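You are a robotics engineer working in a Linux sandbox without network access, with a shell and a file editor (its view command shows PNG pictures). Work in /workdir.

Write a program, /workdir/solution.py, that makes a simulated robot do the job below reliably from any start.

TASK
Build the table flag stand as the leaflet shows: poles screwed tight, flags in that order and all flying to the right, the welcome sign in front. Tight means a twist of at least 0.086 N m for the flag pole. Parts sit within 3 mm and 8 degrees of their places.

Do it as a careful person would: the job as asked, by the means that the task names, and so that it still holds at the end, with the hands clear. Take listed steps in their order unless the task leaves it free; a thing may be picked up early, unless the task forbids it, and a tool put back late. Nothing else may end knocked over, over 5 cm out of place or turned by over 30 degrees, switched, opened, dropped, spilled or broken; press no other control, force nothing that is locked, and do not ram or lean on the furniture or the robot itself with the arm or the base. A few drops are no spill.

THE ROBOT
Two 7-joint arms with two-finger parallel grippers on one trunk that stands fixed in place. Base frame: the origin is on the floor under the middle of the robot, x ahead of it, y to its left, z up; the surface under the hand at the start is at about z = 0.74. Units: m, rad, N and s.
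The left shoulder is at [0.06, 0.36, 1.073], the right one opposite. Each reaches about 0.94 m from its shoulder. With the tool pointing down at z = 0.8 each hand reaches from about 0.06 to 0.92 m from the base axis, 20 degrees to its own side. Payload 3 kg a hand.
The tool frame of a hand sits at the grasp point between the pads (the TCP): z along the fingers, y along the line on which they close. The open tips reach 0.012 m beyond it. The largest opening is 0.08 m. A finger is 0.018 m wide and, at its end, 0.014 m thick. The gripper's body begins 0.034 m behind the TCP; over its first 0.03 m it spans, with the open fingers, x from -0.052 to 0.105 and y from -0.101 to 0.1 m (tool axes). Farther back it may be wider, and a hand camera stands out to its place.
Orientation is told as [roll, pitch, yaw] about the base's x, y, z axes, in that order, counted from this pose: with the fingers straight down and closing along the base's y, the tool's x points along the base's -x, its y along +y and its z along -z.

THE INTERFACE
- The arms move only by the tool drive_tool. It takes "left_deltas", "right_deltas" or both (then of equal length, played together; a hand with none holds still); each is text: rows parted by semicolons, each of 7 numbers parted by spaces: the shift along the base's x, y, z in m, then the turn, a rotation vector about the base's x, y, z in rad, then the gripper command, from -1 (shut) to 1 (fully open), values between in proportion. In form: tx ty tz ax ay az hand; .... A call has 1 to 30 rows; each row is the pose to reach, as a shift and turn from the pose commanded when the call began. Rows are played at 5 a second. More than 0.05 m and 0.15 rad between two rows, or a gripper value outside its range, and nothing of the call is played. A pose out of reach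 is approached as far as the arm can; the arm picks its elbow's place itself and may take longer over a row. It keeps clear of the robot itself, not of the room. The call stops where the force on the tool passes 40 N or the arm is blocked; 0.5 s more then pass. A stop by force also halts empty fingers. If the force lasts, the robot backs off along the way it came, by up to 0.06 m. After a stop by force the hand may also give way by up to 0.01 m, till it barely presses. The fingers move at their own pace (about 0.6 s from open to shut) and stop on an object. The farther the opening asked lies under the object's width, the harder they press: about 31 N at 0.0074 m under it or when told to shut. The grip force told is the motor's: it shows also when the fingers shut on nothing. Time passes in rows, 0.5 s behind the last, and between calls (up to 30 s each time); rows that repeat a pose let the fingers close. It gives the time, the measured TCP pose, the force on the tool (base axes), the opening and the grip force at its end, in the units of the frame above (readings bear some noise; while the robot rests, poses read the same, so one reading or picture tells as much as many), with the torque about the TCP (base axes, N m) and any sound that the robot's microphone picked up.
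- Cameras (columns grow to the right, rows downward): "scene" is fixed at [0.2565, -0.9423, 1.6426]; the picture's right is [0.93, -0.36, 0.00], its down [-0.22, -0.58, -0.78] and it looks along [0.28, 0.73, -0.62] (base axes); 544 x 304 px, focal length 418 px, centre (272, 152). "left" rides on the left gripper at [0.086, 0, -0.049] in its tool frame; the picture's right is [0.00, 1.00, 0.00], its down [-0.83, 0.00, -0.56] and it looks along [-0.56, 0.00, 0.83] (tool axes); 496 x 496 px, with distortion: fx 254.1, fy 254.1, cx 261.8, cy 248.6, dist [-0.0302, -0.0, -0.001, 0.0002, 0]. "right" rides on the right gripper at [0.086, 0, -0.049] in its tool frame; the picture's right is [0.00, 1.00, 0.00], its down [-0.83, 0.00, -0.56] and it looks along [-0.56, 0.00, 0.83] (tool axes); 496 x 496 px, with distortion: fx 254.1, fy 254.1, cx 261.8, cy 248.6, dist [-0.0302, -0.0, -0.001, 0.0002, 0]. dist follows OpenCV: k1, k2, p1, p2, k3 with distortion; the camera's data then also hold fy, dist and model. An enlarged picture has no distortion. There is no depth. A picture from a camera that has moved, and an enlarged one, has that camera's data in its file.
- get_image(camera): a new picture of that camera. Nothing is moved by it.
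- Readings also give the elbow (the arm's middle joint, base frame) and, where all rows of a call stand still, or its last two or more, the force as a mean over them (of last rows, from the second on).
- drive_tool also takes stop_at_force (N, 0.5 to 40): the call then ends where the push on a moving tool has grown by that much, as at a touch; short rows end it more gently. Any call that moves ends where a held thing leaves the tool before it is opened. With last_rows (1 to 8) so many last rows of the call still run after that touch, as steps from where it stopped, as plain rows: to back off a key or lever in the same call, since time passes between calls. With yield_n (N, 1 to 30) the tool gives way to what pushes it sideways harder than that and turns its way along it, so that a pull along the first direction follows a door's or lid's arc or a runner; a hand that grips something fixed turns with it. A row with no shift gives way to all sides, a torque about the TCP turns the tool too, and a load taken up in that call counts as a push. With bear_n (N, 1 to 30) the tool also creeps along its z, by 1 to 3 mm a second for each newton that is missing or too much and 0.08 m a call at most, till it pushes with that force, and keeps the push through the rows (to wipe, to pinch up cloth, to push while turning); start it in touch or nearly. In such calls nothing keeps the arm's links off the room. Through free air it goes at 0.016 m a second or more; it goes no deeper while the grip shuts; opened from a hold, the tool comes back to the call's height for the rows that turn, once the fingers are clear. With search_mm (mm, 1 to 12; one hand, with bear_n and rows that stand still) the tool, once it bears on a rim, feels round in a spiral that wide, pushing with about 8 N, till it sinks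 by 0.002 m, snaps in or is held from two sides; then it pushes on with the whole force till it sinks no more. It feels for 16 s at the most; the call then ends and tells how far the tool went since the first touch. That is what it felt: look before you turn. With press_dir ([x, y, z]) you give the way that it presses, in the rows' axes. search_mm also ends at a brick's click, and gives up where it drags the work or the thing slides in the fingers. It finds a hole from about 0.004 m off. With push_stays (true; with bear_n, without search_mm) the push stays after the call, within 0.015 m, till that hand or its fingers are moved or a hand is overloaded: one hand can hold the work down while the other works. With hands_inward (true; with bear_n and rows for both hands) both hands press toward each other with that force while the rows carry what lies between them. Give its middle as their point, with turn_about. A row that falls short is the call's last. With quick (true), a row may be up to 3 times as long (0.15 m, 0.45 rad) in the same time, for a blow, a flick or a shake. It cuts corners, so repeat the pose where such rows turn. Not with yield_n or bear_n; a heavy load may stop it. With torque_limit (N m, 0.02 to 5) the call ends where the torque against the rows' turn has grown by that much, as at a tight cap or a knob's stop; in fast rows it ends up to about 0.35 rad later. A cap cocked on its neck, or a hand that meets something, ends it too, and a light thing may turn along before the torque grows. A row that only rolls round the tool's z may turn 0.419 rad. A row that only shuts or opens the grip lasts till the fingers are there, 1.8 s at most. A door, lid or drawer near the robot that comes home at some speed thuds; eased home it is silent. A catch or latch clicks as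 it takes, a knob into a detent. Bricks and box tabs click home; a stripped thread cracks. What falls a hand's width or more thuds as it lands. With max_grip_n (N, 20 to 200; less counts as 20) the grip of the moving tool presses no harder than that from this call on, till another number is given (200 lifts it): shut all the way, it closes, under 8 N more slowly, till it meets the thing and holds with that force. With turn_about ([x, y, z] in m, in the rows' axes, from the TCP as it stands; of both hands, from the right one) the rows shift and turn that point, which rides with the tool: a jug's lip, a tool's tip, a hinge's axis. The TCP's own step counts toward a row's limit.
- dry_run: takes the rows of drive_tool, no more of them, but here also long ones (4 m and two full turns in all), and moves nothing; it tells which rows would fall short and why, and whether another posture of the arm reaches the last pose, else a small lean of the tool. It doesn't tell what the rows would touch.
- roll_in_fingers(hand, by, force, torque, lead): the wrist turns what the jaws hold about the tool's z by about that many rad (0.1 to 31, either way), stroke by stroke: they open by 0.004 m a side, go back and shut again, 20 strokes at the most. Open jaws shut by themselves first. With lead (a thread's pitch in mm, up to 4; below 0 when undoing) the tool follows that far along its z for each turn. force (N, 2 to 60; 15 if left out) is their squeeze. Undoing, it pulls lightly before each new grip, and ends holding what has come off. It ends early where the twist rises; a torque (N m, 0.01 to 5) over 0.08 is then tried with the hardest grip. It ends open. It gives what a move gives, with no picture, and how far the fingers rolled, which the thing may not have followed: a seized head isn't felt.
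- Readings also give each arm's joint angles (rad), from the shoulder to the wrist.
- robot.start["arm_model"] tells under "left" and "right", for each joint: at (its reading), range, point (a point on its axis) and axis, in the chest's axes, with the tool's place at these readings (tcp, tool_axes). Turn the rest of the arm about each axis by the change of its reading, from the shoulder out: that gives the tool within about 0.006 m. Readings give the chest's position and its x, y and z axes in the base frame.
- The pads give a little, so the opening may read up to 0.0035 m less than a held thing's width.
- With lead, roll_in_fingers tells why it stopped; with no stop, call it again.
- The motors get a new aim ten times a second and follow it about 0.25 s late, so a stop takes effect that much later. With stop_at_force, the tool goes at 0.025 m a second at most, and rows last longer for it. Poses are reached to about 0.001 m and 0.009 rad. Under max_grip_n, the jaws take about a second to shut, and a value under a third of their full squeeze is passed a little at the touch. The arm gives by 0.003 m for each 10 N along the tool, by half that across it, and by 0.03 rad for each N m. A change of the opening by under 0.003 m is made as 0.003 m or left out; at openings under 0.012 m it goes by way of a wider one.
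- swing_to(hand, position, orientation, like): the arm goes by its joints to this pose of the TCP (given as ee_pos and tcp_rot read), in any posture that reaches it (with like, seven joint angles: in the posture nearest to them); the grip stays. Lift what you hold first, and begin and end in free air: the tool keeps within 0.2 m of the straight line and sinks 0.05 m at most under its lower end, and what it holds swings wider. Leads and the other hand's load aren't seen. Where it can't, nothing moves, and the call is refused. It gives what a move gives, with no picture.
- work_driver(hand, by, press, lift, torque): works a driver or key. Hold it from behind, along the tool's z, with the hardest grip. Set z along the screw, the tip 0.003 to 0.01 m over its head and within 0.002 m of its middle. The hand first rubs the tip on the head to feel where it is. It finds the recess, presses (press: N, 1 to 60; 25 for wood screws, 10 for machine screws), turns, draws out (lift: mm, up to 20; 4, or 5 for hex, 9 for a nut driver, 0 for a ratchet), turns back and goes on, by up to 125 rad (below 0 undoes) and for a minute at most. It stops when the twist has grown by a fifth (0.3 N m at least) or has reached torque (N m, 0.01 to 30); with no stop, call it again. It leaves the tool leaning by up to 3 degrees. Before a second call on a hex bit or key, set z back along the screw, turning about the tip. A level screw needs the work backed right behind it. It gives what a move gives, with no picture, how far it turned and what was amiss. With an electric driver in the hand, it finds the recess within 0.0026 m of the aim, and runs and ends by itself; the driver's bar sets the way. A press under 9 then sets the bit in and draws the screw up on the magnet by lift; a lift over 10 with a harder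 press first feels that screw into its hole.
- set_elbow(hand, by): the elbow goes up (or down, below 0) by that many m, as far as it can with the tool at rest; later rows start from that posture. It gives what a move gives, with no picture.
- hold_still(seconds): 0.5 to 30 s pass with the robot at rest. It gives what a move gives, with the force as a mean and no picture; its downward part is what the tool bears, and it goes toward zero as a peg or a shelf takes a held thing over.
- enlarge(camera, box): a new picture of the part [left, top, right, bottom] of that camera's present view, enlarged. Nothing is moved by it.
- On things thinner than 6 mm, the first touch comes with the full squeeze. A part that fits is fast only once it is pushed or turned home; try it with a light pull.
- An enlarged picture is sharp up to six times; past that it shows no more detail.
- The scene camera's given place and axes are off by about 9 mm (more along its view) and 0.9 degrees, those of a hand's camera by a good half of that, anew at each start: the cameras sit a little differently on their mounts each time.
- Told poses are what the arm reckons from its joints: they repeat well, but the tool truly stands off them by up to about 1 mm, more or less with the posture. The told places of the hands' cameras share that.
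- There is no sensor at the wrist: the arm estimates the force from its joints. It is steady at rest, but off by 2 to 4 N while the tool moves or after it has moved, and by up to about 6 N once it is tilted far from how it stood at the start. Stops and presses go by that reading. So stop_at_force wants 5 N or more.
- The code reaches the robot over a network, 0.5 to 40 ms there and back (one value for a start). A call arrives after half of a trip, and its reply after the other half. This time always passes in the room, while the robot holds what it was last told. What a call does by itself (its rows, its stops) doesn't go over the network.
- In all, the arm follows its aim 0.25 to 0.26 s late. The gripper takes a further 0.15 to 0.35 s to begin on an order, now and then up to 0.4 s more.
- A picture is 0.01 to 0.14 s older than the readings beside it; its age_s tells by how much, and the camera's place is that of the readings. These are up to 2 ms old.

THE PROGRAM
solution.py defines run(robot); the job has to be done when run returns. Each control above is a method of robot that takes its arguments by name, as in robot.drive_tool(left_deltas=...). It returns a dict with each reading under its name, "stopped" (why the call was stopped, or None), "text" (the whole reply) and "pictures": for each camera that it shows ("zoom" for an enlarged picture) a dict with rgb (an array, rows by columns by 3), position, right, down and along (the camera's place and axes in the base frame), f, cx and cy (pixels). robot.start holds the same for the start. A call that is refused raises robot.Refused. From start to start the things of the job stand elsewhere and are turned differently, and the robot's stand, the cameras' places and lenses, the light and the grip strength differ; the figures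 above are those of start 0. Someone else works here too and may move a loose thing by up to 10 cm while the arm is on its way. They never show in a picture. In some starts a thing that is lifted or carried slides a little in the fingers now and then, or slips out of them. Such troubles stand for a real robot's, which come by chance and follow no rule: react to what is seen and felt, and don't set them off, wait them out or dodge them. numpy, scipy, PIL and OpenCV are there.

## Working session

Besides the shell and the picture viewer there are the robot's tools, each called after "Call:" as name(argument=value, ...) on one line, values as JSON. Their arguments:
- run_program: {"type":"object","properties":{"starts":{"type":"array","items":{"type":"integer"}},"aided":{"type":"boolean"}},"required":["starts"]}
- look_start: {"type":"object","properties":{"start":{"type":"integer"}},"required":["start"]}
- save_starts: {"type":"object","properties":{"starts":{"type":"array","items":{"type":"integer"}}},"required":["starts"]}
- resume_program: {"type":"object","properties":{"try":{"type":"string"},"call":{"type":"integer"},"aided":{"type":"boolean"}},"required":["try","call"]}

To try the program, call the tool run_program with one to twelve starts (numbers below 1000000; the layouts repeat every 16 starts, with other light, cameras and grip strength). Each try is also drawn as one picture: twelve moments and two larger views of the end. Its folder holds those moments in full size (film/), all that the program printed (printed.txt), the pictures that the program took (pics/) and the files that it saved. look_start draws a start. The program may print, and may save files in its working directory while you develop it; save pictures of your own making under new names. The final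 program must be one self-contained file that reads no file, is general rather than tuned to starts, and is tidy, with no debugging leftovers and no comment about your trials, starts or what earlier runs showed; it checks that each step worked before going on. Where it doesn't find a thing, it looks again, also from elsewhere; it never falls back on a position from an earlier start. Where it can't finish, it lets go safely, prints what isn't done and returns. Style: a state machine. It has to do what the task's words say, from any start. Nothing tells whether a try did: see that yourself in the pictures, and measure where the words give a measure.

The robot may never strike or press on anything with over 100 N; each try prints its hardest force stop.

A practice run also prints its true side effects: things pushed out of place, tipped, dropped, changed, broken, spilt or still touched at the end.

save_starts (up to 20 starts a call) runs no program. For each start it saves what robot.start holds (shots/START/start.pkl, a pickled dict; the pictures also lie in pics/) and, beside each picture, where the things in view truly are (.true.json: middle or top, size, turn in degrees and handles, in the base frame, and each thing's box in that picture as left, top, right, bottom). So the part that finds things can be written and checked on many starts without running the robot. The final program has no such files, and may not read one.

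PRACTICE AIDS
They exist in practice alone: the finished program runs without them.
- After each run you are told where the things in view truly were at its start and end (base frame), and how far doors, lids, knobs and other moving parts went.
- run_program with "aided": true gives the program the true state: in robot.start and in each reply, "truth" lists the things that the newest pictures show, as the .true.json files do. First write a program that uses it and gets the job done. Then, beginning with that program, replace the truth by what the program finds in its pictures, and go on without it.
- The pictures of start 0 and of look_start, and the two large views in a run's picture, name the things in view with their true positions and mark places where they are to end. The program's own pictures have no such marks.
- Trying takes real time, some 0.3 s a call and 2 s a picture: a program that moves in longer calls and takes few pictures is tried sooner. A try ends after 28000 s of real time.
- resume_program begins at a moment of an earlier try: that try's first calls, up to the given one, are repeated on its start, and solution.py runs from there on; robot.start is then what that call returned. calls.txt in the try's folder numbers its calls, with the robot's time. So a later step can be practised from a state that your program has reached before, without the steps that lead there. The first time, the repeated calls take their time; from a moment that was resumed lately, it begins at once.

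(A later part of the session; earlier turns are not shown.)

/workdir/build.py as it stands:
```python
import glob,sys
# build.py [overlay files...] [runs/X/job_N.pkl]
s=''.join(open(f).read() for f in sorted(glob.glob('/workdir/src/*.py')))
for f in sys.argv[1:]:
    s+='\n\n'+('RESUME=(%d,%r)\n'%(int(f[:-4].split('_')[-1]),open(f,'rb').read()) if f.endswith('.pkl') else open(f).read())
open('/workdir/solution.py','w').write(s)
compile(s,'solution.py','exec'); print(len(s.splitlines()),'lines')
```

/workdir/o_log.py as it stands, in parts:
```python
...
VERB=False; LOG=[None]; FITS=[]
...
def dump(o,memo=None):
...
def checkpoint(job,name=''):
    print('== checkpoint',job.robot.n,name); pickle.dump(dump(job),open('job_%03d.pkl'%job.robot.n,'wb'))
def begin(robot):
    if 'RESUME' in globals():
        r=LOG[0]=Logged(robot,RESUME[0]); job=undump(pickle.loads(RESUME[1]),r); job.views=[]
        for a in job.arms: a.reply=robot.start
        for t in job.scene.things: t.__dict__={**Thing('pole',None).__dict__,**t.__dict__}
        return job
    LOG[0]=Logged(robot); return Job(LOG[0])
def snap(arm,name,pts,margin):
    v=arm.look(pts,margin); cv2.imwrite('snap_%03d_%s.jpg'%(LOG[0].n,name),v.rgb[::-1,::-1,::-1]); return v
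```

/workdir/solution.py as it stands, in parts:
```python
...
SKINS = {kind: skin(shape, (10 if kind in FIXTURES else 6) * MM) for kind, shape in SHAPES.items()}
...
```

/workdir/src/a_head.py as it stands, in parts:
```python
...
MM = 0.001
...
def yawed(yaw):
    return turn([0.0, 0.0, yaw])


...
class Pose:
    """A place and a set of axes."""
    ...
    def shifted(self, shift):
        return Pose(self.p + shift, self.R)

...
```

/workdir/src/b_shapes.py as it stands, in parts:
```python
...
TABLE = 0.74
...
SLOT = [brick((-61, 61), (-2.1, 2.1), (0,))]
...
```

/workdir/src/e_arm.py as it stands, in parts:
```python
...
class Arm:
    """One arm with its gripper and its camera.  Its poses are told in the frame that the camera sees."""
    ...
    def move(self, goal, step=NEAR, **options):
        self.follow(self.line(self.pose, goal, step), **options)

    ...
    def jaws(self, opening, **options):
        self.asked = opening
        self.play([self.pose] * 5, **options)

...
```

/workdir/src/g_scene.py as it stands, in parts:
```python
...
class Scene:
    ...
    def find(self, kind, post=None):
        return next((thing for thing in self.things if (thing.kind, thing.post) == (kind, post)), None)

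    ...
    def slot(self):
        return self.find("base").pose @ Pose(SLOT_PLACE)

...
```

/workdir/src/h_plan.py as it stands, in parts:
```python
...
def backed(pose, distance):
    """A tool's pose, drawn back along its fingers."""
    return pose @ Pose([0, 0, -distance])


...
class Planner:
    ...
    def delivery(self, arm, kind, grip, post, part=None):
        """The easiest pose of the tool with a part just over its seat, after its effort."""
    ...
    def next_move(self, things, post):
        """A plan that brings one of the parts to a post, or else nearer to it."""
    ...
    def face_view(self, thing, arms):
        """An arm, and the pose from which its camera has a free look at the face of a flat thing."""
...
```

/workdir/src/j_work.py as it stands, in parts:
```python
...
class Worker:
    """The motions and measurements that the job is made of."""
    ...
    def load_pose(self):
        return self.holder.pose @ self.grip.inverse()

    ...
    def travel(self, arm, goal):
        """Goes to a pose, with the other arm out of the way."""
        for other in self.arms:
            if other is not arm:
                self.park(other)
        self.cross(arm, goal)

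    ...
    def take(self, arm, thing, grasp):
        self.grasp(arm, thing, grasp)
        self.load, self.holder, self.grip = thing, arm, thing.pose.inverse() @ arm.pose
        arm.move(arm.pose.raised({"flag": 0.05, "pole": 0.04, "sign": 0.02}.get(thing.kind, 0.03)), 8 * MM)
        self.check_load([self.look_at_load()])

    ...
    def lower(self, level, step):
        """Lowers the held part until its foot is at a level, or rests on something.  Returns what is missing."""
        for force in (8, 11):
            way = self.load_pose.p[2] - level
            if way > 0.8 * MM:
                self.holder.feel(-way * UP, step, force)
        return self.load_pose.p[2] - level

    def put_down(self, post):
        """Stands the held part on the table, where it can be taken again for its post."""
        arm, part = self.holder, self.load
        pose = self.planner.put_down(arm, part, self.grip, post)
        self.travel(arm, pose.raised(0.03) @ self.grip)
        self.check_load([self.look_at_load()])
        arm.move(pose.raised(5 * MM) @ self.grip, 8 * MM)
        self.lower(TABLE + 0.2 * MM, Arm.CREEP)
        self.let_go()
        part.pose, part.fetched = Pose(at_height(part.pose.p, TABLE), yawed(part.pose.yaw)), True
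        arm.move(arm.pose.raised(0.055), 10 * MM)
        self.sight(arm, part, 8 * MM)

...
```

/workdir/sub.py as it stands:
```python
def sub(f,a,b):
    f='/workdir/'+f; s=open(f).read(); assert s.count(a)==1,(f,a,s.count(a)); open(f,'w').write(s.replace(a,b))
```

View /workdir/v/a.png

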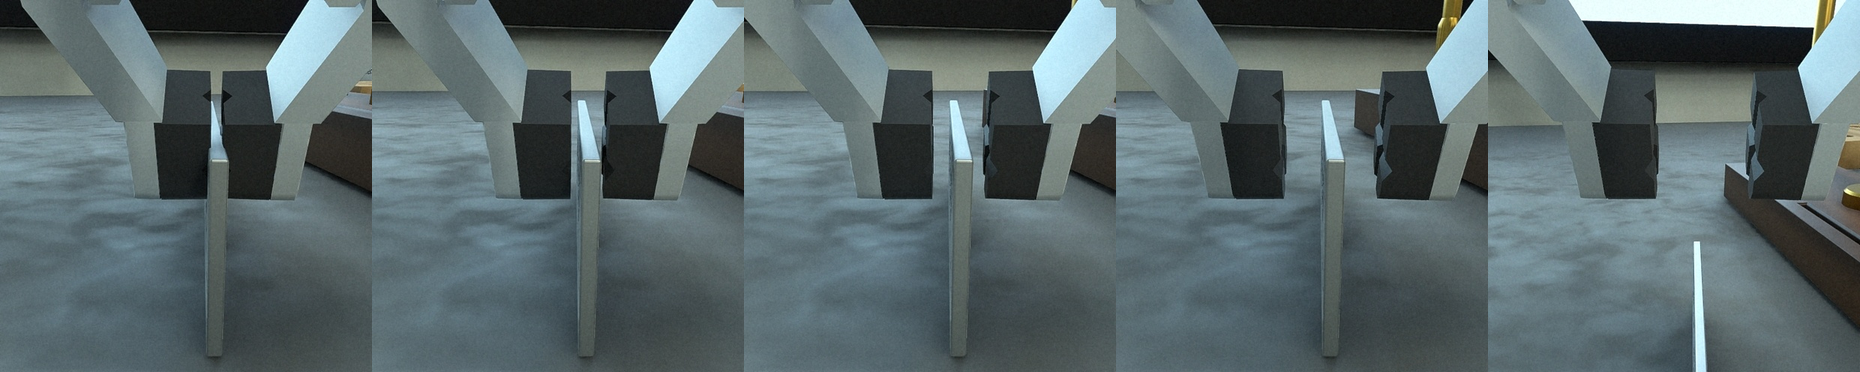

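```bash
cd /workdir; cat > ed.py <<'E'
from sub import sub
sub('src/j_work.py','''        self.lower(TABLE + 0.2 * MM, Arm.CREEP)
''','''        self.lower(TABLE + 0.1 * MM, Arm.CREEP)
        for _ in range(0 if part.kind in ROUND else 2):     # a plate on its edge falls over if it is let go at once
            arm.jaws(arm.opening + 3.3 * MM)
''')
E
python ed.py; cat > o_x.py <<'E'
def keep(a,nm,pts,m):
    v=snap(a,nm,pts,m); pickle.dump(dump((v,job.scene)),open('view_%s.pkl'%nm,'wb'))
def faces(nm):
    sg=job.scene.find('sign')
    for a in job.arms[::-1]:
        try: a,p=job.planner.face_view(sg,[a])
        except Trouble as e: print(e); continue
        job.travel(a,p); keep(a,nm+a.name[0],sg.points,0.015)
Worker.check_load=lambda s,v:None
Worker.sight=lambda s,a,t,r: keep(a,'edge%d'%job.robot.n,t.points,0.02)
def run(robot):
    global VERB,job
    job=begin(robot); job.robot.n=559; sc=job.scene; L,R=job.arms; sg=sc.find('sign')
    sg.pose=Pose([0.379,0.001,TABLE],yawed(math.radians(-105))); sg.fetched=True; R.asked=0.018
    faces('table')
    checkpoint(job,'on table')
    p=job.planner.next_move([sg],SLOT_POST); job.take(p.arm,sg,p.grasp); a=p.arm
    checkpoint(job,'sign held')
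    _,lean=job.planner.delivery(a,'sign',job.grip,SLOT_POST,job.load)
    job.travel(a,backed(lean,0.06))
    for k,(b,y) in enumerate(((0.03,-0.012),(0.03,0.008),(0.015,0),(0.008,0))):
        a.move(backed(lean,b).shifted(y*sc.slot.R[:,1])); sg.pose=job.load_pose
        keep(a,'w%d'%k,np.r_[job.load_pose(SKINS['sign']),sc.slot(SLOT[0]),sc.find('rosette',1).points,sc.find('rosette',2).points],0.01)
        keep(a,'t%d'%k,np.r_[job.load_pose(SKINS['sign']),sc.slot(SLOT[0])],0.008)
    checkpoint(job,'over')
E
python build.py o_log.py o_x.py runs/022_start4/job_528.pkl; tail -1 runs/025_start4/calls.txt
```

```text
1603 lines
559 1461.7 s enlarge
```

Call:
resume_program(try="025_start4", call=559)

```text
start 4: the program crashed; ended at 1499 s after 18 calls; force stops 0; side effects: flag sign is still touched; picture: runs/026_start4/film.png
truly, at the start (base frame, m): weighted flag base middle [0.508, 0.063, 0.764], turned -94.0 degrees; rosette middle [0.769, 0.058, 0.744], turned 90.0 degrees; table flag middle [0.82, -0.078, 0.784], turned -94.0 degrees; ball finial middle [0.637, -0.221, 0.755], turned -29.0 degrees; rosette middle [0.64, 0.57, 0.744], turned -47.0 degrees; table flag middle [0.78, -0.075, 0.784], turned -94.0 degrees; ball finial middle [0.581, -0.193, 0.755], turned 134.0 degrees; rosette middle [0.534, 0.409, 0.744], turned 35.0 degrees; table flag middle [0.74, -0.073, 0.784], turned -94.0 degrees; ball finial middle [0.731, -0.234, 0.755], turned 157.0 degrees; rosette middle [0.386, 0.277, 0.744], turned 59.0 degrees; table flag middle [0.7, -0.07, 0.784], turned -94.0 degrees; ball finial middle [0.451, -0.266, 0.755], turned 25.0 degrees; welcome sign middle [0.655, -0.073, 0.764], turned -94.0 degrees; flag pole middle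 [0.66, 0.457, 0.839], turned 98.0 degrees; flag pole middle [0.729, 0.466, 0.839], turned 98.0 degrees
truly, at the end (base frame, m): weighted flag base middle [0.508, 0.064, 0.764], turned -94.0 degrees; rosette middle [0.506, -0.086, 0.774], turned 120.0 degrees; table flag middle [0.522, 0.173, 0.921], turned -95.0 degrees; ball finial middle [0.52, 0.112, 0.967], turned 118.0 degrees; rosette middle [0.525, 0.213, 0.774], turned -47.0 degrees; table flag middle [0.516, 0.073, 0.921], turned -95.0 degrees; ball finial middle [0.527, 0.212, 0.967], turned -155.0 degrees; rosette middle [0.519, 0.114, 0.774], turned -25.0 degrees; table flag middle [0.511, -0.026, 0.921], turned -93.0 degrees; ball finial middle [0.513, 0.013, 0.967], turned 159.0 degrees; rosette middle [0.513, 0.013, 0.774], turned 53.0 degrees; table flag middle [0.503, -0.126, 0.921], turned -94.0 degrees; ball finial middle [0.507, -0.087, 0.967], turned 48.0 degrees; welcome sign middle [0.386, 0.011, 1.042], turned -103.0 degrees; flag pole middle [0.506, -0.087, 0.871], turned 22.0 degrees; flag pole middle [0.526, 0.213, 0.871], turned 54.0 degrees
== checkpoint 566 on table
  #570 drive l n6 {'stop_at_force': 9} p[378.6, 0.2, 775.2] F[-0.9, 0.0, 0.5] T[-0.04, -0.1, 0.24] op18.0 g0  
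== checkpoint 575 sign held
Traceback (most recent call last):
  File "solution.py", line 1595, in run
    job.travel(a,backed(lean,0.06))
    ~~~~~~~~~~^^^^^^^^^^^^^^^^^^^^^
  File "solution.py", line 1183, in travel
    self.cross(arm, goal)
    ~~~~~~~~~~^^^^^^^^^^^
  File "solution.py", line 1193, in cross
    arm.follow(poses + [goal])
    ~~~~~~~~~~^^^^^^^^^^^^^^^^
  File "solution.py", line 683, in follow
    raise Trouble(f"the {self.name} arm did not arrive ({stop or 'it fell short'})")
<run_path>.Trouble: the left arm did not arrive (it fell short)
```

```bash
cd /workdir && ls && wc -l src/*.py && cat build.py o_log.py o_x.py
```

```text
build.py
cal.pkl
dev.py
ed.py
lib0.py
mk.py
mont.py
o_c.py
o_log.py
o_meas.py
o_x.py
pics
runs
shots
solution.py
src
start0
sub.py
t1.py
t10.py
t11.py
t12.py
t13.py
t14.py
t15.py
t16.py
t2.py
t3.py
t4.py
t5.py
t6.py
t7.py
t8.py
t9.py
tr.py
v
vis0.py
   98 src/a_head.py
   52 src/b_shapes.py
  239 src/c_vision.py
  180 src/d_survey.py
  160 src/e_arm.py
   71 src/f_room.py
   90 src/g_scene.py
  259 src/h_plan.py
  297 src/j_work.py
   63 src/k_job.py
 1509 total
import glob,sys
# build.py [overlay files...] [runs/X/job_N.pkl]
s=''.join(open(f).read() for f in sorted(glob.glob('/workdir/src/*.py')))
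for f in sys.argv[1:]:
    s+='\n\n'+('RESUME=(%d,%r)\n'%(int(f[:-4].split('_')[-1]),open(f,'rb').read()) if f.endswith('.pkl') else open(f).read())
open('/workdir/solution.py','w').write(s)
compile(s,'solution.py','exec'); print(len(s.splitlines()),'lines')
import pickle,time,os,traceback
np.set_printoptions(precision=2,suppress=True,linewidth=220)
class Logged:
    def __init__(s,robot,n=0): s._r=robot; s.n=n; s.start=robot.start; s.Refused=robot.Refused; s.last=robot.start
    def __getattr__(s,k):
        f=getattr(s._r,k)
        def g(**kw):
            s.n+=1; o=f(**kw)
            if k not in('enlarge','get_image','dry_run'):
                s.last=o
                h=kw.get('hand') or ('left' if 'left_deltas' in kw else 'right'); ex={a:b for a,b in kw.items() if 'deltas' not in a and a!='hand'}
                rows=kw.get(h+'_deltas','').split(';')
                if VERB or ex or o['stopped']:
                    print('  #%d %s %s n%d %s p%s F%s T%s op%.1f g%.0f %s'%(s.n,k[:5],h[0],len(rows),ex or '',np.round(np.array(o[h+'_ee_pos'])*1000,1).tolist(),o[h+'_contact_force'],o[h+'_wrist_torque'],o[h+'_opening']*1000,o[h+'_grasp_force'],(o['stopped'] or '')[:60]),
                          {a:b for a,b in o.items() if not a.startswith(('left','right','chest','stopped')) and a not in('text','stopped','clock','pictures','truth')} or '')
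            return o
        return g
VERB=False; LOG=[None]; FITS=[]
_fit=fit
def fit(views,shape,guess,feature,spread,reach,behind=(),pivot=(0,0,0)):
    p,q=_fit(views,shape,guess,feature,spread,reach,behind,pivot)
    if spread[0]!=30:
        d=guess.inverse()@p; n=LOG[0].n; v=views[-1]; name='fit_%03d_%d'%(n,len(FITS)); FITS.append(name)
        print('  %s q%.2f d%s r%s'%(name,q,d.p*1000,np.round(turn_of(d.R)*1000)))
        im=v.rgb[...,::-1].copy(); m=cv2.dilate(v.cover(v.hand_pieces()+list(behind)),np.ones((7,7),np.uint8))
        P,_=outline(v,[p(x) for x in shape],m,5.0)
        for x in v.project(P): cv2.circle(im,tuple(np.round(x).astype(int)),1,(255,0,255),-1)
        im=im[::-1,::-1].copy(); cv2.putText(im,'%s %.2f'%(name[4:],q),(5,22),0,0.7,(255,255,255),2); cv2.imwrite(name+'.jpg',im)
        pickle.dump(dump((views,shape,guess,spread,reach,list(behind),pivot,getattr(feature,'__name__',''),[c.cell_contents for c in feature.__closure__ or ()])),open(name+'.pkl','wb'))
    return p,q
def dump(o,memo=None):
    memo={} if memo is None else memo
    if isinstance(o,(list,tuple)): return type(o)(dump(x,memo) for x in o)
    if isinstance(o,dict): return {k:dump(v,memo) for k,v in o.items() if k not in('pictures','truth') }
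    if isinstance(o,Logged): return {'@':'robot'}
    if type(o).__name__ in globals() and type(o) is globals()[type(o).__name__] and hasattr(o,'__dict__') and not isinstance(o,Rotation):
        if id(o) not in memo:
            memo[id(o)]=d={'@':type(o).__name__}; d.update({k:dump(v,memo) for k,v in o.__dict__.items() if k!='views'})
        return memo[id(o)]
    return o
def undump(o,robot=None,memo=None):
    memo={} if memo is None else memo
    if isinstance(o,(list,tuple)): return type(o)(undump(x,robot,memo) for x in o)
    if isinstance(o,dict):
        if o.get('@')=='robot': return robot
        if '@' in o:
            if id(o) not in memo:
                c=globals()[o['@']]; memo[id(o)]=x=c.__new__(c); x.__dict__.update({k:undump(v,robot,memo) for k,v in o.items() if k!='@'})
            return memo[id(o)]
        return {k:undump(v,robot,memo) for k,v in o.items()}
    return o
def checkpoint(job,name=''):
    print('== checkpoint',job.robot.n,name); pickle.dump(dump(job),open('job_%03d.pkl'%job.robot.n,'wb'))
def begin(robot):
    if 'RESUME' in globals():
        r=LOG[0]=Logged(robot,RESUME[0]); job=undump(pickle.loads(RESUME[1]),r); job.views=[]
        for a in job.arms: a.reply=robot.start
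        for t in job.scene.things: t.__dict__={**Thing('pole',None).__dict__,**t.__dict__}
        return job
    LOG[0]=Logged(robot); return Job(LOG[0])
def snap(arm,name,pts,margin):
    v=arm.look(pts,margin); cv2.imwrite('snap_%03d_%s.jpg'%(LOG[0].n,name),v.rgb[::-1,::-1,::-1]); return v
def keep(a,nm,pts,m):
    v=snap(a,nm,pts,m); pickle.dump(dump((v,job.scene)),open('view_%s.pkl'%nm,'wb'))
def faces(nm):
    sg=job.scene.find('sign')
    for a in job.arms[::-1]:
        try: a,p=job.planner.face_view(sg,[a])
        except Trouble as e: print(e); continue
        job.travel(a,p); keep(a,nm+a.name[0],sg.points,0.015)
Worker.check_load=lambda s,v:None
Worker.sight=lambda s,a,t,r: keep(a,'edge%d'%job.robot.n,t.points,0.02)
def run(robot):
    global VERB,job
    job=begin(robot); job.robot.n=559; sc=job.scene; L,R=job.arms; sg=sc.find('sign')
    sg.pose=Pose([0.379,0.001,TABLE],yawed(math.radians(-105))); sg.fetched=True; R.asked=0.018
    faces('table')
    checkpoint(job,'on table')
    p=job.planner.next_move([sg],SLOT_POST); job.take(p.arm,sg,p.grasp); a=p.arm
    checkpoint(job,'sign held')
    _,lean=job.planner.delivery(a,'sign',job.grip,SLOT_POST,job.load)
    job.travel(a,backed(lean,0.06))
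    for k,(b,y) in enumerate(((0.03,-0.012),(0.03,0.008),(0.015,0),(0.008,0))):
        a.move(backed(lean,b).shifted(y*sc.slot.R[:,1])); sg.pose=job.load_pose
        keep(a,'w%d'%k,np.r_[job.load_pose(SKINS['sign']),sc.slot(SLOT[0]),sc.find('rosette',1).points,sc.find('rosette',2).points],0.01)
        keep(a,'t%d'%k,np.r_[job.load_pose(SKINS['sign']),sc.slot(SLOT[0])],0.008)
    checkpoint(job,'over')
```

```bash
cd /workdir && cat src/a_head.py src/b_shapes.py
```

```text
"""Builds the table flag stand that the leaflet shows.

The program is a state machine (see Job at the end).  Everything is found with the
two hand cameras: a survey gives rough places, and every grasp and every fit is
measured again from close by, by laying a model's outline onto the pictures.
Lengths are in metres unless a name or a comment says mm.
"""
import collections
import itertools
import math

import cv2
import numpy as np
from scipy.optimize import least_squares
from scipy.spatial import ConvexHull, KDTree
from scipy.spatial.transform import Rotation

MM = 0.001
UP = np.array([0.0, 0.0, 1.0])
HANDS = ("left", "right")


# ------------------------------------------------------------------ geometry

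def turn(vector):
    """The rotation matrix of a rotation vector."""
    return cv2.Rodrigues(np.asarray(vector, float))[0]


def turn_of(matrix):
    """The rotation vector of a rotation matrix."""
    return Rotation.from_matrix(matrix).as_rotvec()


def yawed(yaw):
    return turn([0.0, 0.0, yaw])


def tool_frame(yaw=0.0, pitch=0.0, roll=0.0):
    """The tool's axes as columns; with no pitch and roll the fingers point down."""
    return Rotation.from_euler("xyz", [roll, pitch, yaw]).as_matrix() @ np.diag([-1.0, 1.0, -1.0])


def wrap(angle):
    return (angle + math.pi) % (2 * math.pi) - math.pi


def unit(vector):
    return vector / np.linalg.norm(vector)


def flat_distance(a, b):
    return float(np.hypot(a[0] - b[0], a[1] - b[1]))


def at_height(point, z):
    return np.array([point[0], point[1], z], float)


class Pose:
    """A place and a set of axes."""

    def __init__(self, p, R=None):
        self.p = np.array(p, float)
        self.R = np.eye(3) if R is None else np.array(R, float)

    def __call__(self, points):
        return np.asarray(points, float) @ self.R.T + self.p

    def __matmul__(self, other):
        return Pose(self(other.p), self.R @ other.R)

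    def inverse(self):
        return Pose(-self.R.T @ self.p, self.R.T)

    def shifted(self, shift):
        return Pose(self.p + shift, self.R)

    def raised(self, height):
        return self.shifted(height * UP)

    def nudged(self, x):
        """Shifted by x[:3] and turned by x[3:], both along its own axes."""
        return self @ Pose(x[:3], turn(x[3:]))

    @property
    def yaw(self):
        return math.atan2(-self.R[0, 1], self.R[1, 1])

    @property
    def lean(self):
        return math.acos(min(1.0, abs(self.R[2, 2])))



def spun(pose, angle):
    """A pose turned about its own z."""
    return Pose(pose.p, pose.R @ yawed(angle))

# ------------------------------------------------------------------ the parts
# A shape is a list of convex pieces, each given by its corners.

def lathe(*rings, sides=36):
    """A round piece from (radius, height) pairs in mm."""
    a = np.linspace(0, 2 * math.pi, sides, endpoint=False)
    return MM * np.concatenate([np.c_[r * np.cos(a), r * np.sin(a), np.full(sides, z)] for r, z in rings])


def brick(x, y, z):
    """A box from its limits in mm."""
    return MM * np.array(list(itertools.product(x, y, z)), float)


TABLE = 0.74
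ROSETTE_HEIGHT = 9 * MM
ROSETTE = [lathe((17, 0), (17, 7.5), (15.5, 9))]
BALL_HEIGHT = 22.8 * MM
FINIAL = [lathe((6.6, 0), (6.6, 14), (4.6, 16)),
          lathe(*[(8 * math.cos(a), 22.8 + 8 * math.sin(a)) for a in np.linspace(-1.5, 1.5, 17)])]
POLE_LENGTH = 185 * MM
SHOULDER_HEIGHT = 115 * MM
POLE = [lathe((8, 0), (8, 28), (6, 32)), lathe((5.9, 32), (5.9, 115)), lathe((2.8, 115), (2.8, 182.6), (1.7, 185))]
FLAG_HEIGHT = 56 * MM
FLAG = [lathe((5.65, 0), (5.65, 56)), brick((5, 85), (-0.7, 0.7), (0, 56))]
SIGN_HEIGHT = 36 * MM
SIGN = [brick((-60, 60), (-1.5, 1.5), (0, 36))]

# The base's frame lies on its top face: x to the right and y to the back, seen from the front.
BASE = [brick((-190, 190), (-45, 45), (-30, 0))]
BASE_TOP = TABLE + 30 * MM
STUD_HEIGHT = 19.2 * MM
STUD = [lathe((3, 0), (3, 17.4), (2, 19.2))]
STUD_PLACES = MM * np.array([[x, 8.0, 0.0] for x in (-150, -50, 50, 150)])
SLOT_PLACE = MM * np.array([0.0, -31.0, 0.0])
SLOT_DEPTH = 10 * MM
SLOT = [brick((-61, 61), (-2.1, 2.1), (0,))]

BLOCK = [brick((-70, 70), (-70, 70), (-6, 24))]
BLOCK_TOP = TABLE + 30 * MM
BLOCK_FLOOR = TABLE + 6 * MM
BLOCK_HOLES = MM * np.array([[x, y, 0.0] for x in (-35, 35) for y in (-35, 35)])

# The rack's frame lies at the foot of its first flag, with x along the flags and y to the back.
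RACK = [brick((-25, 115), (-68, 143), (-16, -2))]
RACK_TOP = TABLE + 16 * MM
PEG_PITCH = 40 * MM
SIGN_IN_RACK = MM * np.array([45.0, -45.0, -10.0])

# Tints as (log red/green, log green/blue), counted from the grey of the table.
FLAG_TINTS = {"green": (-0.75, 0.48), "red": (1.08, 0.08), "yellow": (0.26, 1.42), "blue": (-0.33, -0.56)}
```

```bash
cd /workdir && cat src/c_vision.py src/d_survey.py
```

```text
# ------------------------------------------------------------------ pictures

CAMERA_TILT = math.atan2(0.562, 0.827)
MOUNT = Pose([0.086, 0.0, -0.049], np.array([[0, 1, 0],
                                             [-math.cos(CAMERA_TILT), 0, -math.sin(CAMERA_TILT)],
                                             [-math.sin(CAMERA_TILT), 0, math.cos(CAMERA_TILT)]]).T)


class Camera:
    """What has been learned about one hand's camera."""

    def __init__(self):
        self.mend = np.zeros(6)     # from its told pose to its true one
        self.lift = 0.0             # added to the arm's heights, so that the table is at TABLE
        self.grey = np.zeros(3)     # the tints that it gives to the table


class View:
    """One undistorted picture of a hand camera."""

    def __init__(self, picture, camera, opening=0.08):
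        self.rgb = picture["rgb"]
        self.camera = camera
        self.opening = opening
        self.f = picture["f"]
        self.centre = np.array([picture["cx"], picture["cy"]]) - 0.5
        axes = np.array([picture["right"], picture["down"], picture["along"]]).T
        self.told = Pose(picture["position"], Rotation.from_matrix(axes).as_matrix())
        self.size = self.rgb.shape[1], self.rgb.shape[0]

    @property
    def eye(self):
        return self.told.nudged(self.camera.mend).raised(self.camera.lift)

    @property
    def tool(self):
        return (self.told @ MOUNT.inverse()).raised(self.camera.lift)

    def project(self, points, eye=None):
        eye = eye or self.eye
        q = (np.asarray(points) - eye.p) @ eye.R
        return self.f * q[..., :2] / np.maximum(q[..., 2:], 0.005) + self.centre

    def ray(self, pixel):
        return self.eye.R @ np.r_[(np.asarray(pixel) - self.centre) / self.f, 1.0]

    def on_level(self, pixel, z):
        """Where the ray through a pixel meets the level z."""
        ray, origin = self.ray(pixel), self.eye.p
        return origin + ray * (z - origin[2]) / ray[2]

    def scale(self, point):
        """Pixels per metre at a point."""
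        eye = self.eye
        return self.f / max(0.02, (point - eye.p) @ eye.R[:, 2])

    def tints(self, blur=1.0):
        """Maps of log red/green, log green/blue and log brightness, counted from the table's."""
        logs = np.log(cv2.GaussianBlur(self.rgb.astype(np.float32), (0, 0), blur) + 8)
        grey = self.camera.grey.astype(np.float32)
        return logs[..., 0] - logs[..., 1] - grey[0], logs[..., 1] - logs[..., 2] - grey[1], logs[..., 1] - grey[2]

    def cover(self, pieces):
        """The mask of the pixels that convex pieces (in the base frame) cover."""
        mask = np.zeros(self.rgb.shape[:2], np.uint8)
        for piece in pieces:
            hull = cv2.convexHull(np.clip(self.project(piece), -2e4, 2e4).astype(np.float32))
            cv2.fillConvexPoly(mask, np.round(16 * hull).astype(np.int32), 1, shift=4)
        return mask

    def hand_pieces(self):
        """The fingers and the gripper's body, a little too large, in the base frame."""
        half = self.opening / 2 / MM
        pieces = [brick((-32, 32), (-105, 105), (-45, -33))]
        for side in (-1, 1):
            pieces.append(brick((-10.5, 10.5), side * (half + np.array([-1.5, 16])), (-13, 13.5)))
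            pieces.append(np.r_[brick((-11, 11), side * (half + np.array([5, 18])), (-5,)),
                                brick((-13, 13), side * (half + np.array([3, 30])), (-36, -24))])
        tool = self.tool
        return [tool(piece) for piece in pieces]


def ramp(value, low, high):
    return np.clip((value - low) / (high - low), 0, 1)


def brass(a, b, light):
    return np.minimum(b, 1.0)


def steel(a, b, light):
    return -np.minimum(b, 0.4)


def darkness(a, b, light):
    return -light


def likeness(tint):
    """A feature that is highest where the picture has this tint."""
    return lambda a, b, light: -np.minimum(np.hypot(a - tint[0], b - tint[1]), 0.8)


def outline(view, pieces, hidden, step=3.0):
    """Points along the visible outline of convex pieces: where they are in space, and their normals in the picture."""
    blocked = view.cover(pieces) | hidden
    points, normals = [], []
    for piece in pieces:
        pixels = view.project(piece)
        corners = cv2.convexHull(pixels.astype(np.float32), returnPoints=False)[:, 0]
        following = np.roll(corners, -1)
        edge = pixels[following] - pixels[corners]
        length = np.linalg.norm(edge, axis=1) + 1e-9
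        way = np.r_[0, np.cumsum(length)]
        along = np.arange(step / 2, way[-1], max(step, way[-1] / 1500))
        k = np.searchsorted(way, along) - 1
        share = ((along - way[k]) / length[k])[:, None]
        point = piece[corners[k]] * (1 - share) + piece[following[k]] * share
        normal = np.c_[edge[k, 1], -edge[k, 0]] / length[k, None]
        outside = np.round(view.project(point) + 2 * normal).astype(int)
        seen = np.all((outside > 4) & (outside < np.array(view.size) - 5), axis=1)
        seen[seen] = blocked[outside[seen, 1], outside[seen, 0]] == 0
        points.append(point[seen])
        normals.append(normal[seen])
    return np.concatenate(points), np.concatenate(normals)


def best_overlay(feature, pixels, normals, reach, stretch):
    """An outline's pixels, shifted by up to reach and stretched by up to that share, where they lie best on edges."""
    smooth = cv2.GaussianBlur(cv2.pyrDown(feature), (0, 0), 0.7)
    slope = np.dstack([cv2.Sobel(smooth, -1, 1, 0), cv2.Sobel(smooth, -1, 0, 1)]) / 16
    slope /= np.linalg.norm(slope, axis=2, keepdims=True) + 0.02
    reach = max(1, round(reach / 2))
    border = reach + 60
    slope = cv2.copyMakeBorder(slope, *[border] * 4, cv2.BORDER_CONSTANT)
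    offsets = np.arange(-reach, reach + 1) / reach
    dislike = 0.03 * (offsets[:, None] ** 2 + offsets ** 2)
    spokes = pixels - pixels.mean(0)
    count = min(6, int(stretch * np.abs(spokes).max() / 3))
    tries = []
    for share in np.linspace(-1, 1, 2 * count + 1) * bool(count):
        stretched = pixels + share * min(stretch, 0.2) * spokes
        spots = np.round(stretched / 2).astype(int) + border
        low, high = spots.min(0), spots.max(0) + 1
        template = np.zeros((high[1] - low[1], high[0] - low[0], 2), np.float32)
        np.add.at(template, (spots[:, 1] - low[1], spots[:, 0] - low[0]), -normals / len(normals))
        window = slope[low[1] - reach:high[1] + reach, low[0] - reach:high[0] + reach]
        _, score, _, corner = cv2.minMaxLoc(cv2.matchTemplate(window, template, cv2.TM_CCORR) - dislike)
        tries.append((score - 0.02 * share ** 2, stretched + 2 * (np.array(corner) - reach)))
    return max(tries, key=lambda scored: scored[0])[1]


def nearest_edges(feature, pixels, normals, reach):
    """How far along each normal the feature falls off most steeply, and by how much."""
    steps = np.arange(-reach - 1.5, reach + 1.6, 0.5)
    spots = (pixels[:, None] + normals[:, None] * steps[:, None]).astype(np.float32)
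    profile = cv2.remap(feature, spots[..., 0], spots[..., 1], cv2.INTER_CUBIC, borderMode=cv2.BORDER_REPLICATE)
    fall = profile[:, :-4] - profile[:, 4:]
    k = fall[:, 1:-1].argmax(1) + 1
    before, peak, after = (fall[np.arange(len(k)), k + j] for j in (-1, 0, 1))
    return steps[k + 2] + 0.5 * np.clip(0.5 * (before - after) / np.minimum(before - 2 * peak + after, -1e-6), -1, 1), peak


def fit(views, shape, guess, feature, spread, reach, behind=(), pivot=(0, 0, 0)):
    """Lays a shape's outline onto pictures.

    spread tells how far (mm, mrad) the pose may differ from the guess, along and about the guess's own
    axes through the pivot; reach is how far off the guess may look; behind lists pieces that hide the shape.
    Returns the pose and, of the worst picture, the share of the outline that has an edge under it.
    """
    spread = np.maximum(np.array(spread, float), 1e-3)
    maps = [feature(*view.tints()).astype(np.float32) for view in views]
    eyes = [view.eye for view in views]
    masks = [cv2.dilate(view.cover(view.hand_pieces() + list(behind)), np.ones((7, 7), np.uint8)) for view in views]
    anchor = guess @ Pose(pivot)

    def posed(x):
        return anchor.nudged(x[:6] * spread * MM) @ Pose(pivot).inverse()

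    def misfit(x, matches):
        pose = posed(x)
        gaps = [weight * (((view.project(pose(own), eye) - spots) * normals).sum(1) + x[6])
                for view, eye, (own, normals, spots, weight) in zip(views, eyes, matches)]
        return np.concatenate(gaps)

    x, quality = np.zeros(7), 0.0
    for window in (None, 7, 4, 3, 3):
        pose, matches, shares = posed(x), [], []
        for view, picture, mask in zip(views, maps, masks):
            points, normals = outline(view, [pose(piece) for piece in shape], mask)
            if len(points) < 12:
                return guess, 0.0
            pixels, scale = view.project(points), view.scale(points.mean(0))
            if window is None:
                depth = min(reach, MM * np.linalg.norm(spread[:3] * (view.eye.R[:, 2] @ guess.R)))
                spots = best_overlay(picture, pixels, normals, reach * scale, depth * scale / view.f)
                weight = np.ones(len(pixels))
            else:
                grain = max(1.0, 0.18 * MM * scale)
                offset, strength = nearest_edges(picture, pixels, normals, round(window * grain))
                spots = pixels + normals * offset[:, None]
                miss = (offset - x[6]) / grain
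                weight = ramp(strength, 0.02, 0.10) / np.sqrt(1 + (miss / (0.35 * window)) ** 2)
                shares.append(np.mean((strength > 0.04) & (np.abs(miss) < 1.6)))
            matches.append((pose.inverse()(points), normals, spots, weight * min(1.0, 6 / math.sqrt(len(points)))))
        x = least_squares(lambda y: np.r_[misfit(y, matches), y], x, max_nfev=8).x
        quality = min(shares, default=0.0)
    return posed(x), float(quality)


def calibrate(camera, groups, shape, place):
    """Finds a camera's true place on the hand from pictures of one standing part.

    The pictures of a group share the arm's posture, and so its small error.
    Returns what is left unexplained, in metres; the camera is changed only if that is little.
    """
    middle = np.concatenate(shape).mean(0)
    sights = []
    for number, views in enumerate(groups):
        for view in views:
            pose, quality = fit([view], shape, Pose(place), brass, (30, 30, 10, 0, 0, 0), 25 * MM)
            if quality < 0.6:
                return math.inf
            sights.append((number, view, view.project(pose(middle)), view.scale(place) * MM))

    def misses(x):
        errors = MM * x[9:].reshape(-1, 3)
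        return np.concatenate([(view.project(place + middle + MM * x[6:9] + errors[number],
                                             view.told.nudged(MM * x[:6])) - pixel) / scale
                               for number, view, pixel, scale in sights])

    weights = np.r_[[1 / 8] * 3, [1 / 12] * 3, 1 / 30, 1 / 30, 1 / 5, [1 / 0.2] * (3 * len(groups))]
    x = least_squares(lambda y: np.r_[misses(y) / 0.07, y * weights], np.zeros(len(weights))).x
    left_over = MM * np.abs(misses(x)).max()
    if left_over < 0.6 * MM:
        camera.mend, camera.lift = MM * x[:6], -MM * x[8]
    return left_over


# ------------------------------------------------------------------ the survey

class Survey:
    """Pictures of the whole table, fused into maps seen from above, one level at a time."""

    CELL = 2.5 * MM
    CORNER = np.array([0.22, -0.70])
    SIZE = (360, 620)

    def __init__(self, views):
        self.views = views
        self.tints = [view.tints(0.7) for view in views]
        self.clear = [1 - cv2.dilate(view.cover(view.hand_pieces()), np.ones((31, 31), np.uint8)) for view in views]
        self.x, self.y = (self.CORNER[k] + self.CELL * index for k, index in enumerate(np.indices(self.SIZE)))

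    def hide(self, pieces):
        """Leaves out what these pieces cover, so that tall things cast no ghosts."""
        for view, clear in zip(self.views, self.clear):
            clear[cv2.dilate(view.cover(pieces), np.ones((9, 9), np.uint8)) > 0] = 0

    def level(self, z, *memberships):
        """For each membership function, its mean over the pictures that show each cell at height z."""
        cells = np.dstack([self.x, self.y, np.full(self.SIZE, z)])
        sums = np.zeros((len(memberships) + 1,) + self.SIZE, np.float32)
        for view, tints, clear in zip(self.views, self.tints, self.clear):
            u, v = np.moveaxis(np.clip(view.project(cells), -9, 999).astype(np.float32), 2, 0)
            nearness = (0.3 ** 2 / ((cells - view.eye.p) ** 2).sum(2)) ** 2
            weight = cv2.remap(clear, u, v, cv2.INTER_NEAREST) * nearness
            sums[-1] += weight
            for k, membership in enumerate(memberships):
                sums[k] += weight * cv2.remap(membership(*tints).astype(np.float32), u, v, cv2.INTER_LINEAR)
        return sums[:-1] / (sums[-1] + 1e-4)

    def mean_over(self, level, inside, radius, yaw=0.0):
        """A map's mean round each cell, over the offsets (x, y in a frame turned by yaw) that inside accepts."""
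        n = round(radius / self.CELL)
        dx, dy = (np.indices((2 * n + 1, 2 * n + 1)) - n) * self.CELL
        kernel = inside(dx * math.cos(yaw) + dy * math.sin(yaw), dy * math.cos(yaw) - dx * math.sin(yaw))
        return cv2.filter2D(level, -1, (kernel / kernel.sum()).astype(np.float32), borderType=cv2.BORDER_CONSTANT)

    def over_ring(self, level, inner, outer):
        return self.mean_over(level, lambda x, y: (np.hypot(x, y) >= inner) & (np.hypot(x, y) <= outer), outer)

    def peak(self, score):
        cell = np.unravel_index(score.argmax(), score.shape)
        return np.array([self.x[cell], self.y[cell], TABLE]), float(score[cell])

    def best_pose(self, score_map, yaws):
        """The pose and the score of the highest peak of score_map(yaw)."""
        yaw = max(yaws, key=lambda angle: score_map(angle).max())
        yaw = max(yaw + np.radians(np.arange(-3, 3.1, 1)), key=lambda angle: score_map(angle).max())
        place, value = self.peak(score_map(yaw))
        return Pose(place, yawed(yaw)), value

    def slab(self, inner, outer, half_x, half_y, yaw):
        """How well a rectangle round each cell holds the map inner and is framed by the map outer."""
        def grown(by):
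            return lambda x, y: (np.abs(x) < half_x + by) & (np.abs(y) < half_y + by)

        radius = math.hypot(half_x, half_y) + 0.03
        frame = self.mean_over(outer, lambda x, y: grown(0.018)(x, y) & ~grown(0.002)(x, y), radius, yaw)
        return self.mean_over(inner, grown(0), radius, yaw) * (0.2 + frame)

    def loose_parts(self):
        """The rosettes and the standing finials on the bare table, as lists of places."""
        found = []
        taken = np.zeros(self.SIZE, bool)
        for z, core, ring in ((TABLE + 7 * MM, 13 * MM, (23 * MM, 30 * MM)), (TABLE + 21 * MM, 5 * MM, (15 * MM, 22 * MM))):
            metal, bare = self.level(z, is_brass, is_table)
            score = self.over_ring(metal, 0, core) * ramp(self.over_ring(bare, *ring), 0.3, 0.75)
            places = []
            while len(places) < 6:
                place, value = self.peak(np.where(taken, 0, score))
                if value < (0.62 if core > 0.01 else 0.4):
                    break
                places.append(place)
                taken |= np.hypot(self.x - place[0], self.y - place[1]) < core + 14 * MM
            found.append(places)
        return found

    def base(self):
        wood, bare, light = self.level(BASE_TOP, is_dark_wood, is_table, lambda a, b, light: light)
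        pose, value = self.best_pose(lambda yaw: self.slab(wood, bare, 0.19, 0.045, yaw), np.radians(np.arange(0, 180, 6)))
        if value < 0.5:
            return None
        pose = Pose(at_height(pose.p, BASE_TOP), pose.R)

        def slot_depth(candidate):
            across = SLOT_PLACE[1] + MM * np.arange(-12, 11, 2.0)
            points = candidate(np.array([[(x, y, 0) for x in np.linspace(-0.05, 0.05, 21)] for y in across]))
            cells = ((points[..., :2] - self.CORNER) / self.CELL).astype(np.float32)
            profile = cv2.remap(light, cells[..., 1], cells[..., 0], cv2.INTER_LINEAR).mean(1)
            return np.max(np.minimum(profile[:-6], profile[6:]) - profile[3:-3])

        return max(pose, Pose(pose.p, pose.R @ yawed(math.pi)), key=slot_depth)

    def block(self):
        """The block that holds the poles, and the places of the poles that stand in it."""
        wood, bare = self.level(BLOCK_TOP, is_light_wood, is_table)
        metal = np.minimum(*(self.level(BLOCK_TOP + height, is_brass)[0] for height in (0.015, 0.04)))

        def score(yaw):
            feet = self.mean_over(metal, lambda x, y: np.hypot(np.abs(x) - 0.035, np.abs(y) - 0.035) < 0.006, 0.06, yaw)
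            return self.slab(wood, bare, 0.07, 0.07, yaw) * (1 + 2 * feet)

        pose, value = self.best_pose(score, np.radians(np.arange(-45, 45, 6)))
        if value < 0.8:
            return None, []
        pose = Pose(at_height(pose.p, BLOCK_FLOOR), pose.R)
        return pose, [place for place in pose(BLOCK_HOLES)
                      if metal[np.hypot(self.x - place[0], self.y - place[1]) < 0.008].max() > 0.6]

    def flags(self):
        """The flags in the rack, by colour: the foot of the sleeve, with x toward the free end."""
        members = [lambda a, b, light, tint=tint: ramp(np.hypot(a - tint[0], b - tint[1]), 0.5, 0.3)
                   for tint in FLAG_TINTS.values()]
        high = self.level(RACK_TOP + FLAG_HEIGHT - 4 * MM, *members)
        over = self.level(RACK_TOP + FLAG_HEIGHT + 14 * MM, *members)
        maps = dict(zip(FLAG_TINTS, high * (1 - 0.8 * over)))
        anchor, _ = self.peak(self.over_ring(maps["green"], 0, 0.05) * self.over_ring(maps["red"], 0, 0.1))
        near = np.hypot(self.x - anchor[0], self.y - anchor[1]) < 0.18

        def panels(yaw):
            return {colour: self.peak(near * self.mean_over(
                level, lambda x, y: (np.abs(x) < 0.045) & (np.abs(y) < 0.004), 0.046, yaw)) for colour, level in maps.items()}

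        yaw = max(np.radians(np.arange(-150, -29, 3)), key=lambda angle: sum(v for _, v in panels(angle).values()))
        return {colour: Pose(at_height(place, RACK_TOP), yawed(yaw)) @ Pose([-39.5 * MM, 0, 0])
                for colour, (place, value) in panels(yaw).items() if value > 0.2}

    def clutter(self, known):
        """Points on the walls of whatever else borders on the bare table, leaving out the known pieces."""
        self.hide(known)
        other, paper = self.level(TABLE, lambda *tints: 1 - is_table(*tints), is_paper)
        other = (cv2.GaussianBlur(other, (0, 0), 1.5) > 0.55).astype(np.uint8)
        other = cv2.morphologyEx(other, cv2.MORPH_OPEN, np.ones((5, 5), np.uint8))
        other = cv2.morphologyEx(other, cv2.MORPH_CLOSE, np.ones((7, 7), np.uint8))
        count, labels, stats, _ = cv2.connectedComponentsWithStats(other)
        large = (stats[:, cv2.CC_STAT_AREA] > 1500) & (np.arange(count) > 0)
        other = large[labels].astype(np.uint8)
        rim = other > cv2.erode(other, np.ones((3, 3), np.uint8))
        leaflet = self.over_ring(paper * other, 0, 0.025) > 0.4 * self.over_ring(np.float32(other), 0, 0.025)
        return np.array([(*(self.CORNER + self.CELL * (cell + 1.5) + (0.45 * height * leaflet[tuple(cell)], 0)), TABLE + height)
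                         for cell in np.unique(np.argwhere(rim) // 4, axis=0) * 4 for height in np.arange(0.005, 0.13, 0.02)])


def is_table(a, b, light):
    return ramp(np.hypot(a, 0.7 * b), 0.16, 0.08) * ramp(light, 0.34, 0.24)


def is_paper(a, b, light):
    return ramp(np.hypot(a, 0.7 * b), 0.16, 0.08) * ramp(light, 0.24, 0.34)


def is_brass(a, b, light):
    return ramp(b, 0.3, 0.55) * ramp(np.abs(a - 0.2), 0.5, 0.35)


def is_dark_wood(a, b, light):
    return ramp(a, 0.06, 0.14) * ramp(b - a, 0.1, 0.02) * ramp(a, 0.8, 0.6)


def is_light_wood(a, b, light):
    return ramp(a, 0.08, 0.15) * ramp(b, 0.15, 0.25) * ramp(b - a, -0.02, 0.06)


def table_tint(views):
    """The tints that a camera gives to the table: the commonest ones in the middle of the work area."""
    cells = np.array([(x, y, TABLE) for x in np.arange(0.35, 0.85, 0.01) for y in np.arange(-0.25, 0.45, 0.01)])
    samples = []
    for view in views:
        u, v = np.round(view.project(cells)).astype(int).T
        seen = (u >= 0) & (u < view.size[0]) & (v >= 0) & (v < 0.7 * view.size[1])
        samples.append(np.dstack(view.tints(2.0))[v[seen], u[seen]] + view.camera.grey)
    samples = np.concatenate(samples)
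    tint = np.median(samples, 0)
    for radius in (0.15, 0.08):
        tint = np.median(samples[np.linalg.norm((samples - tint)[:, :2], axis=1) < radius], 0)
    return tint
```

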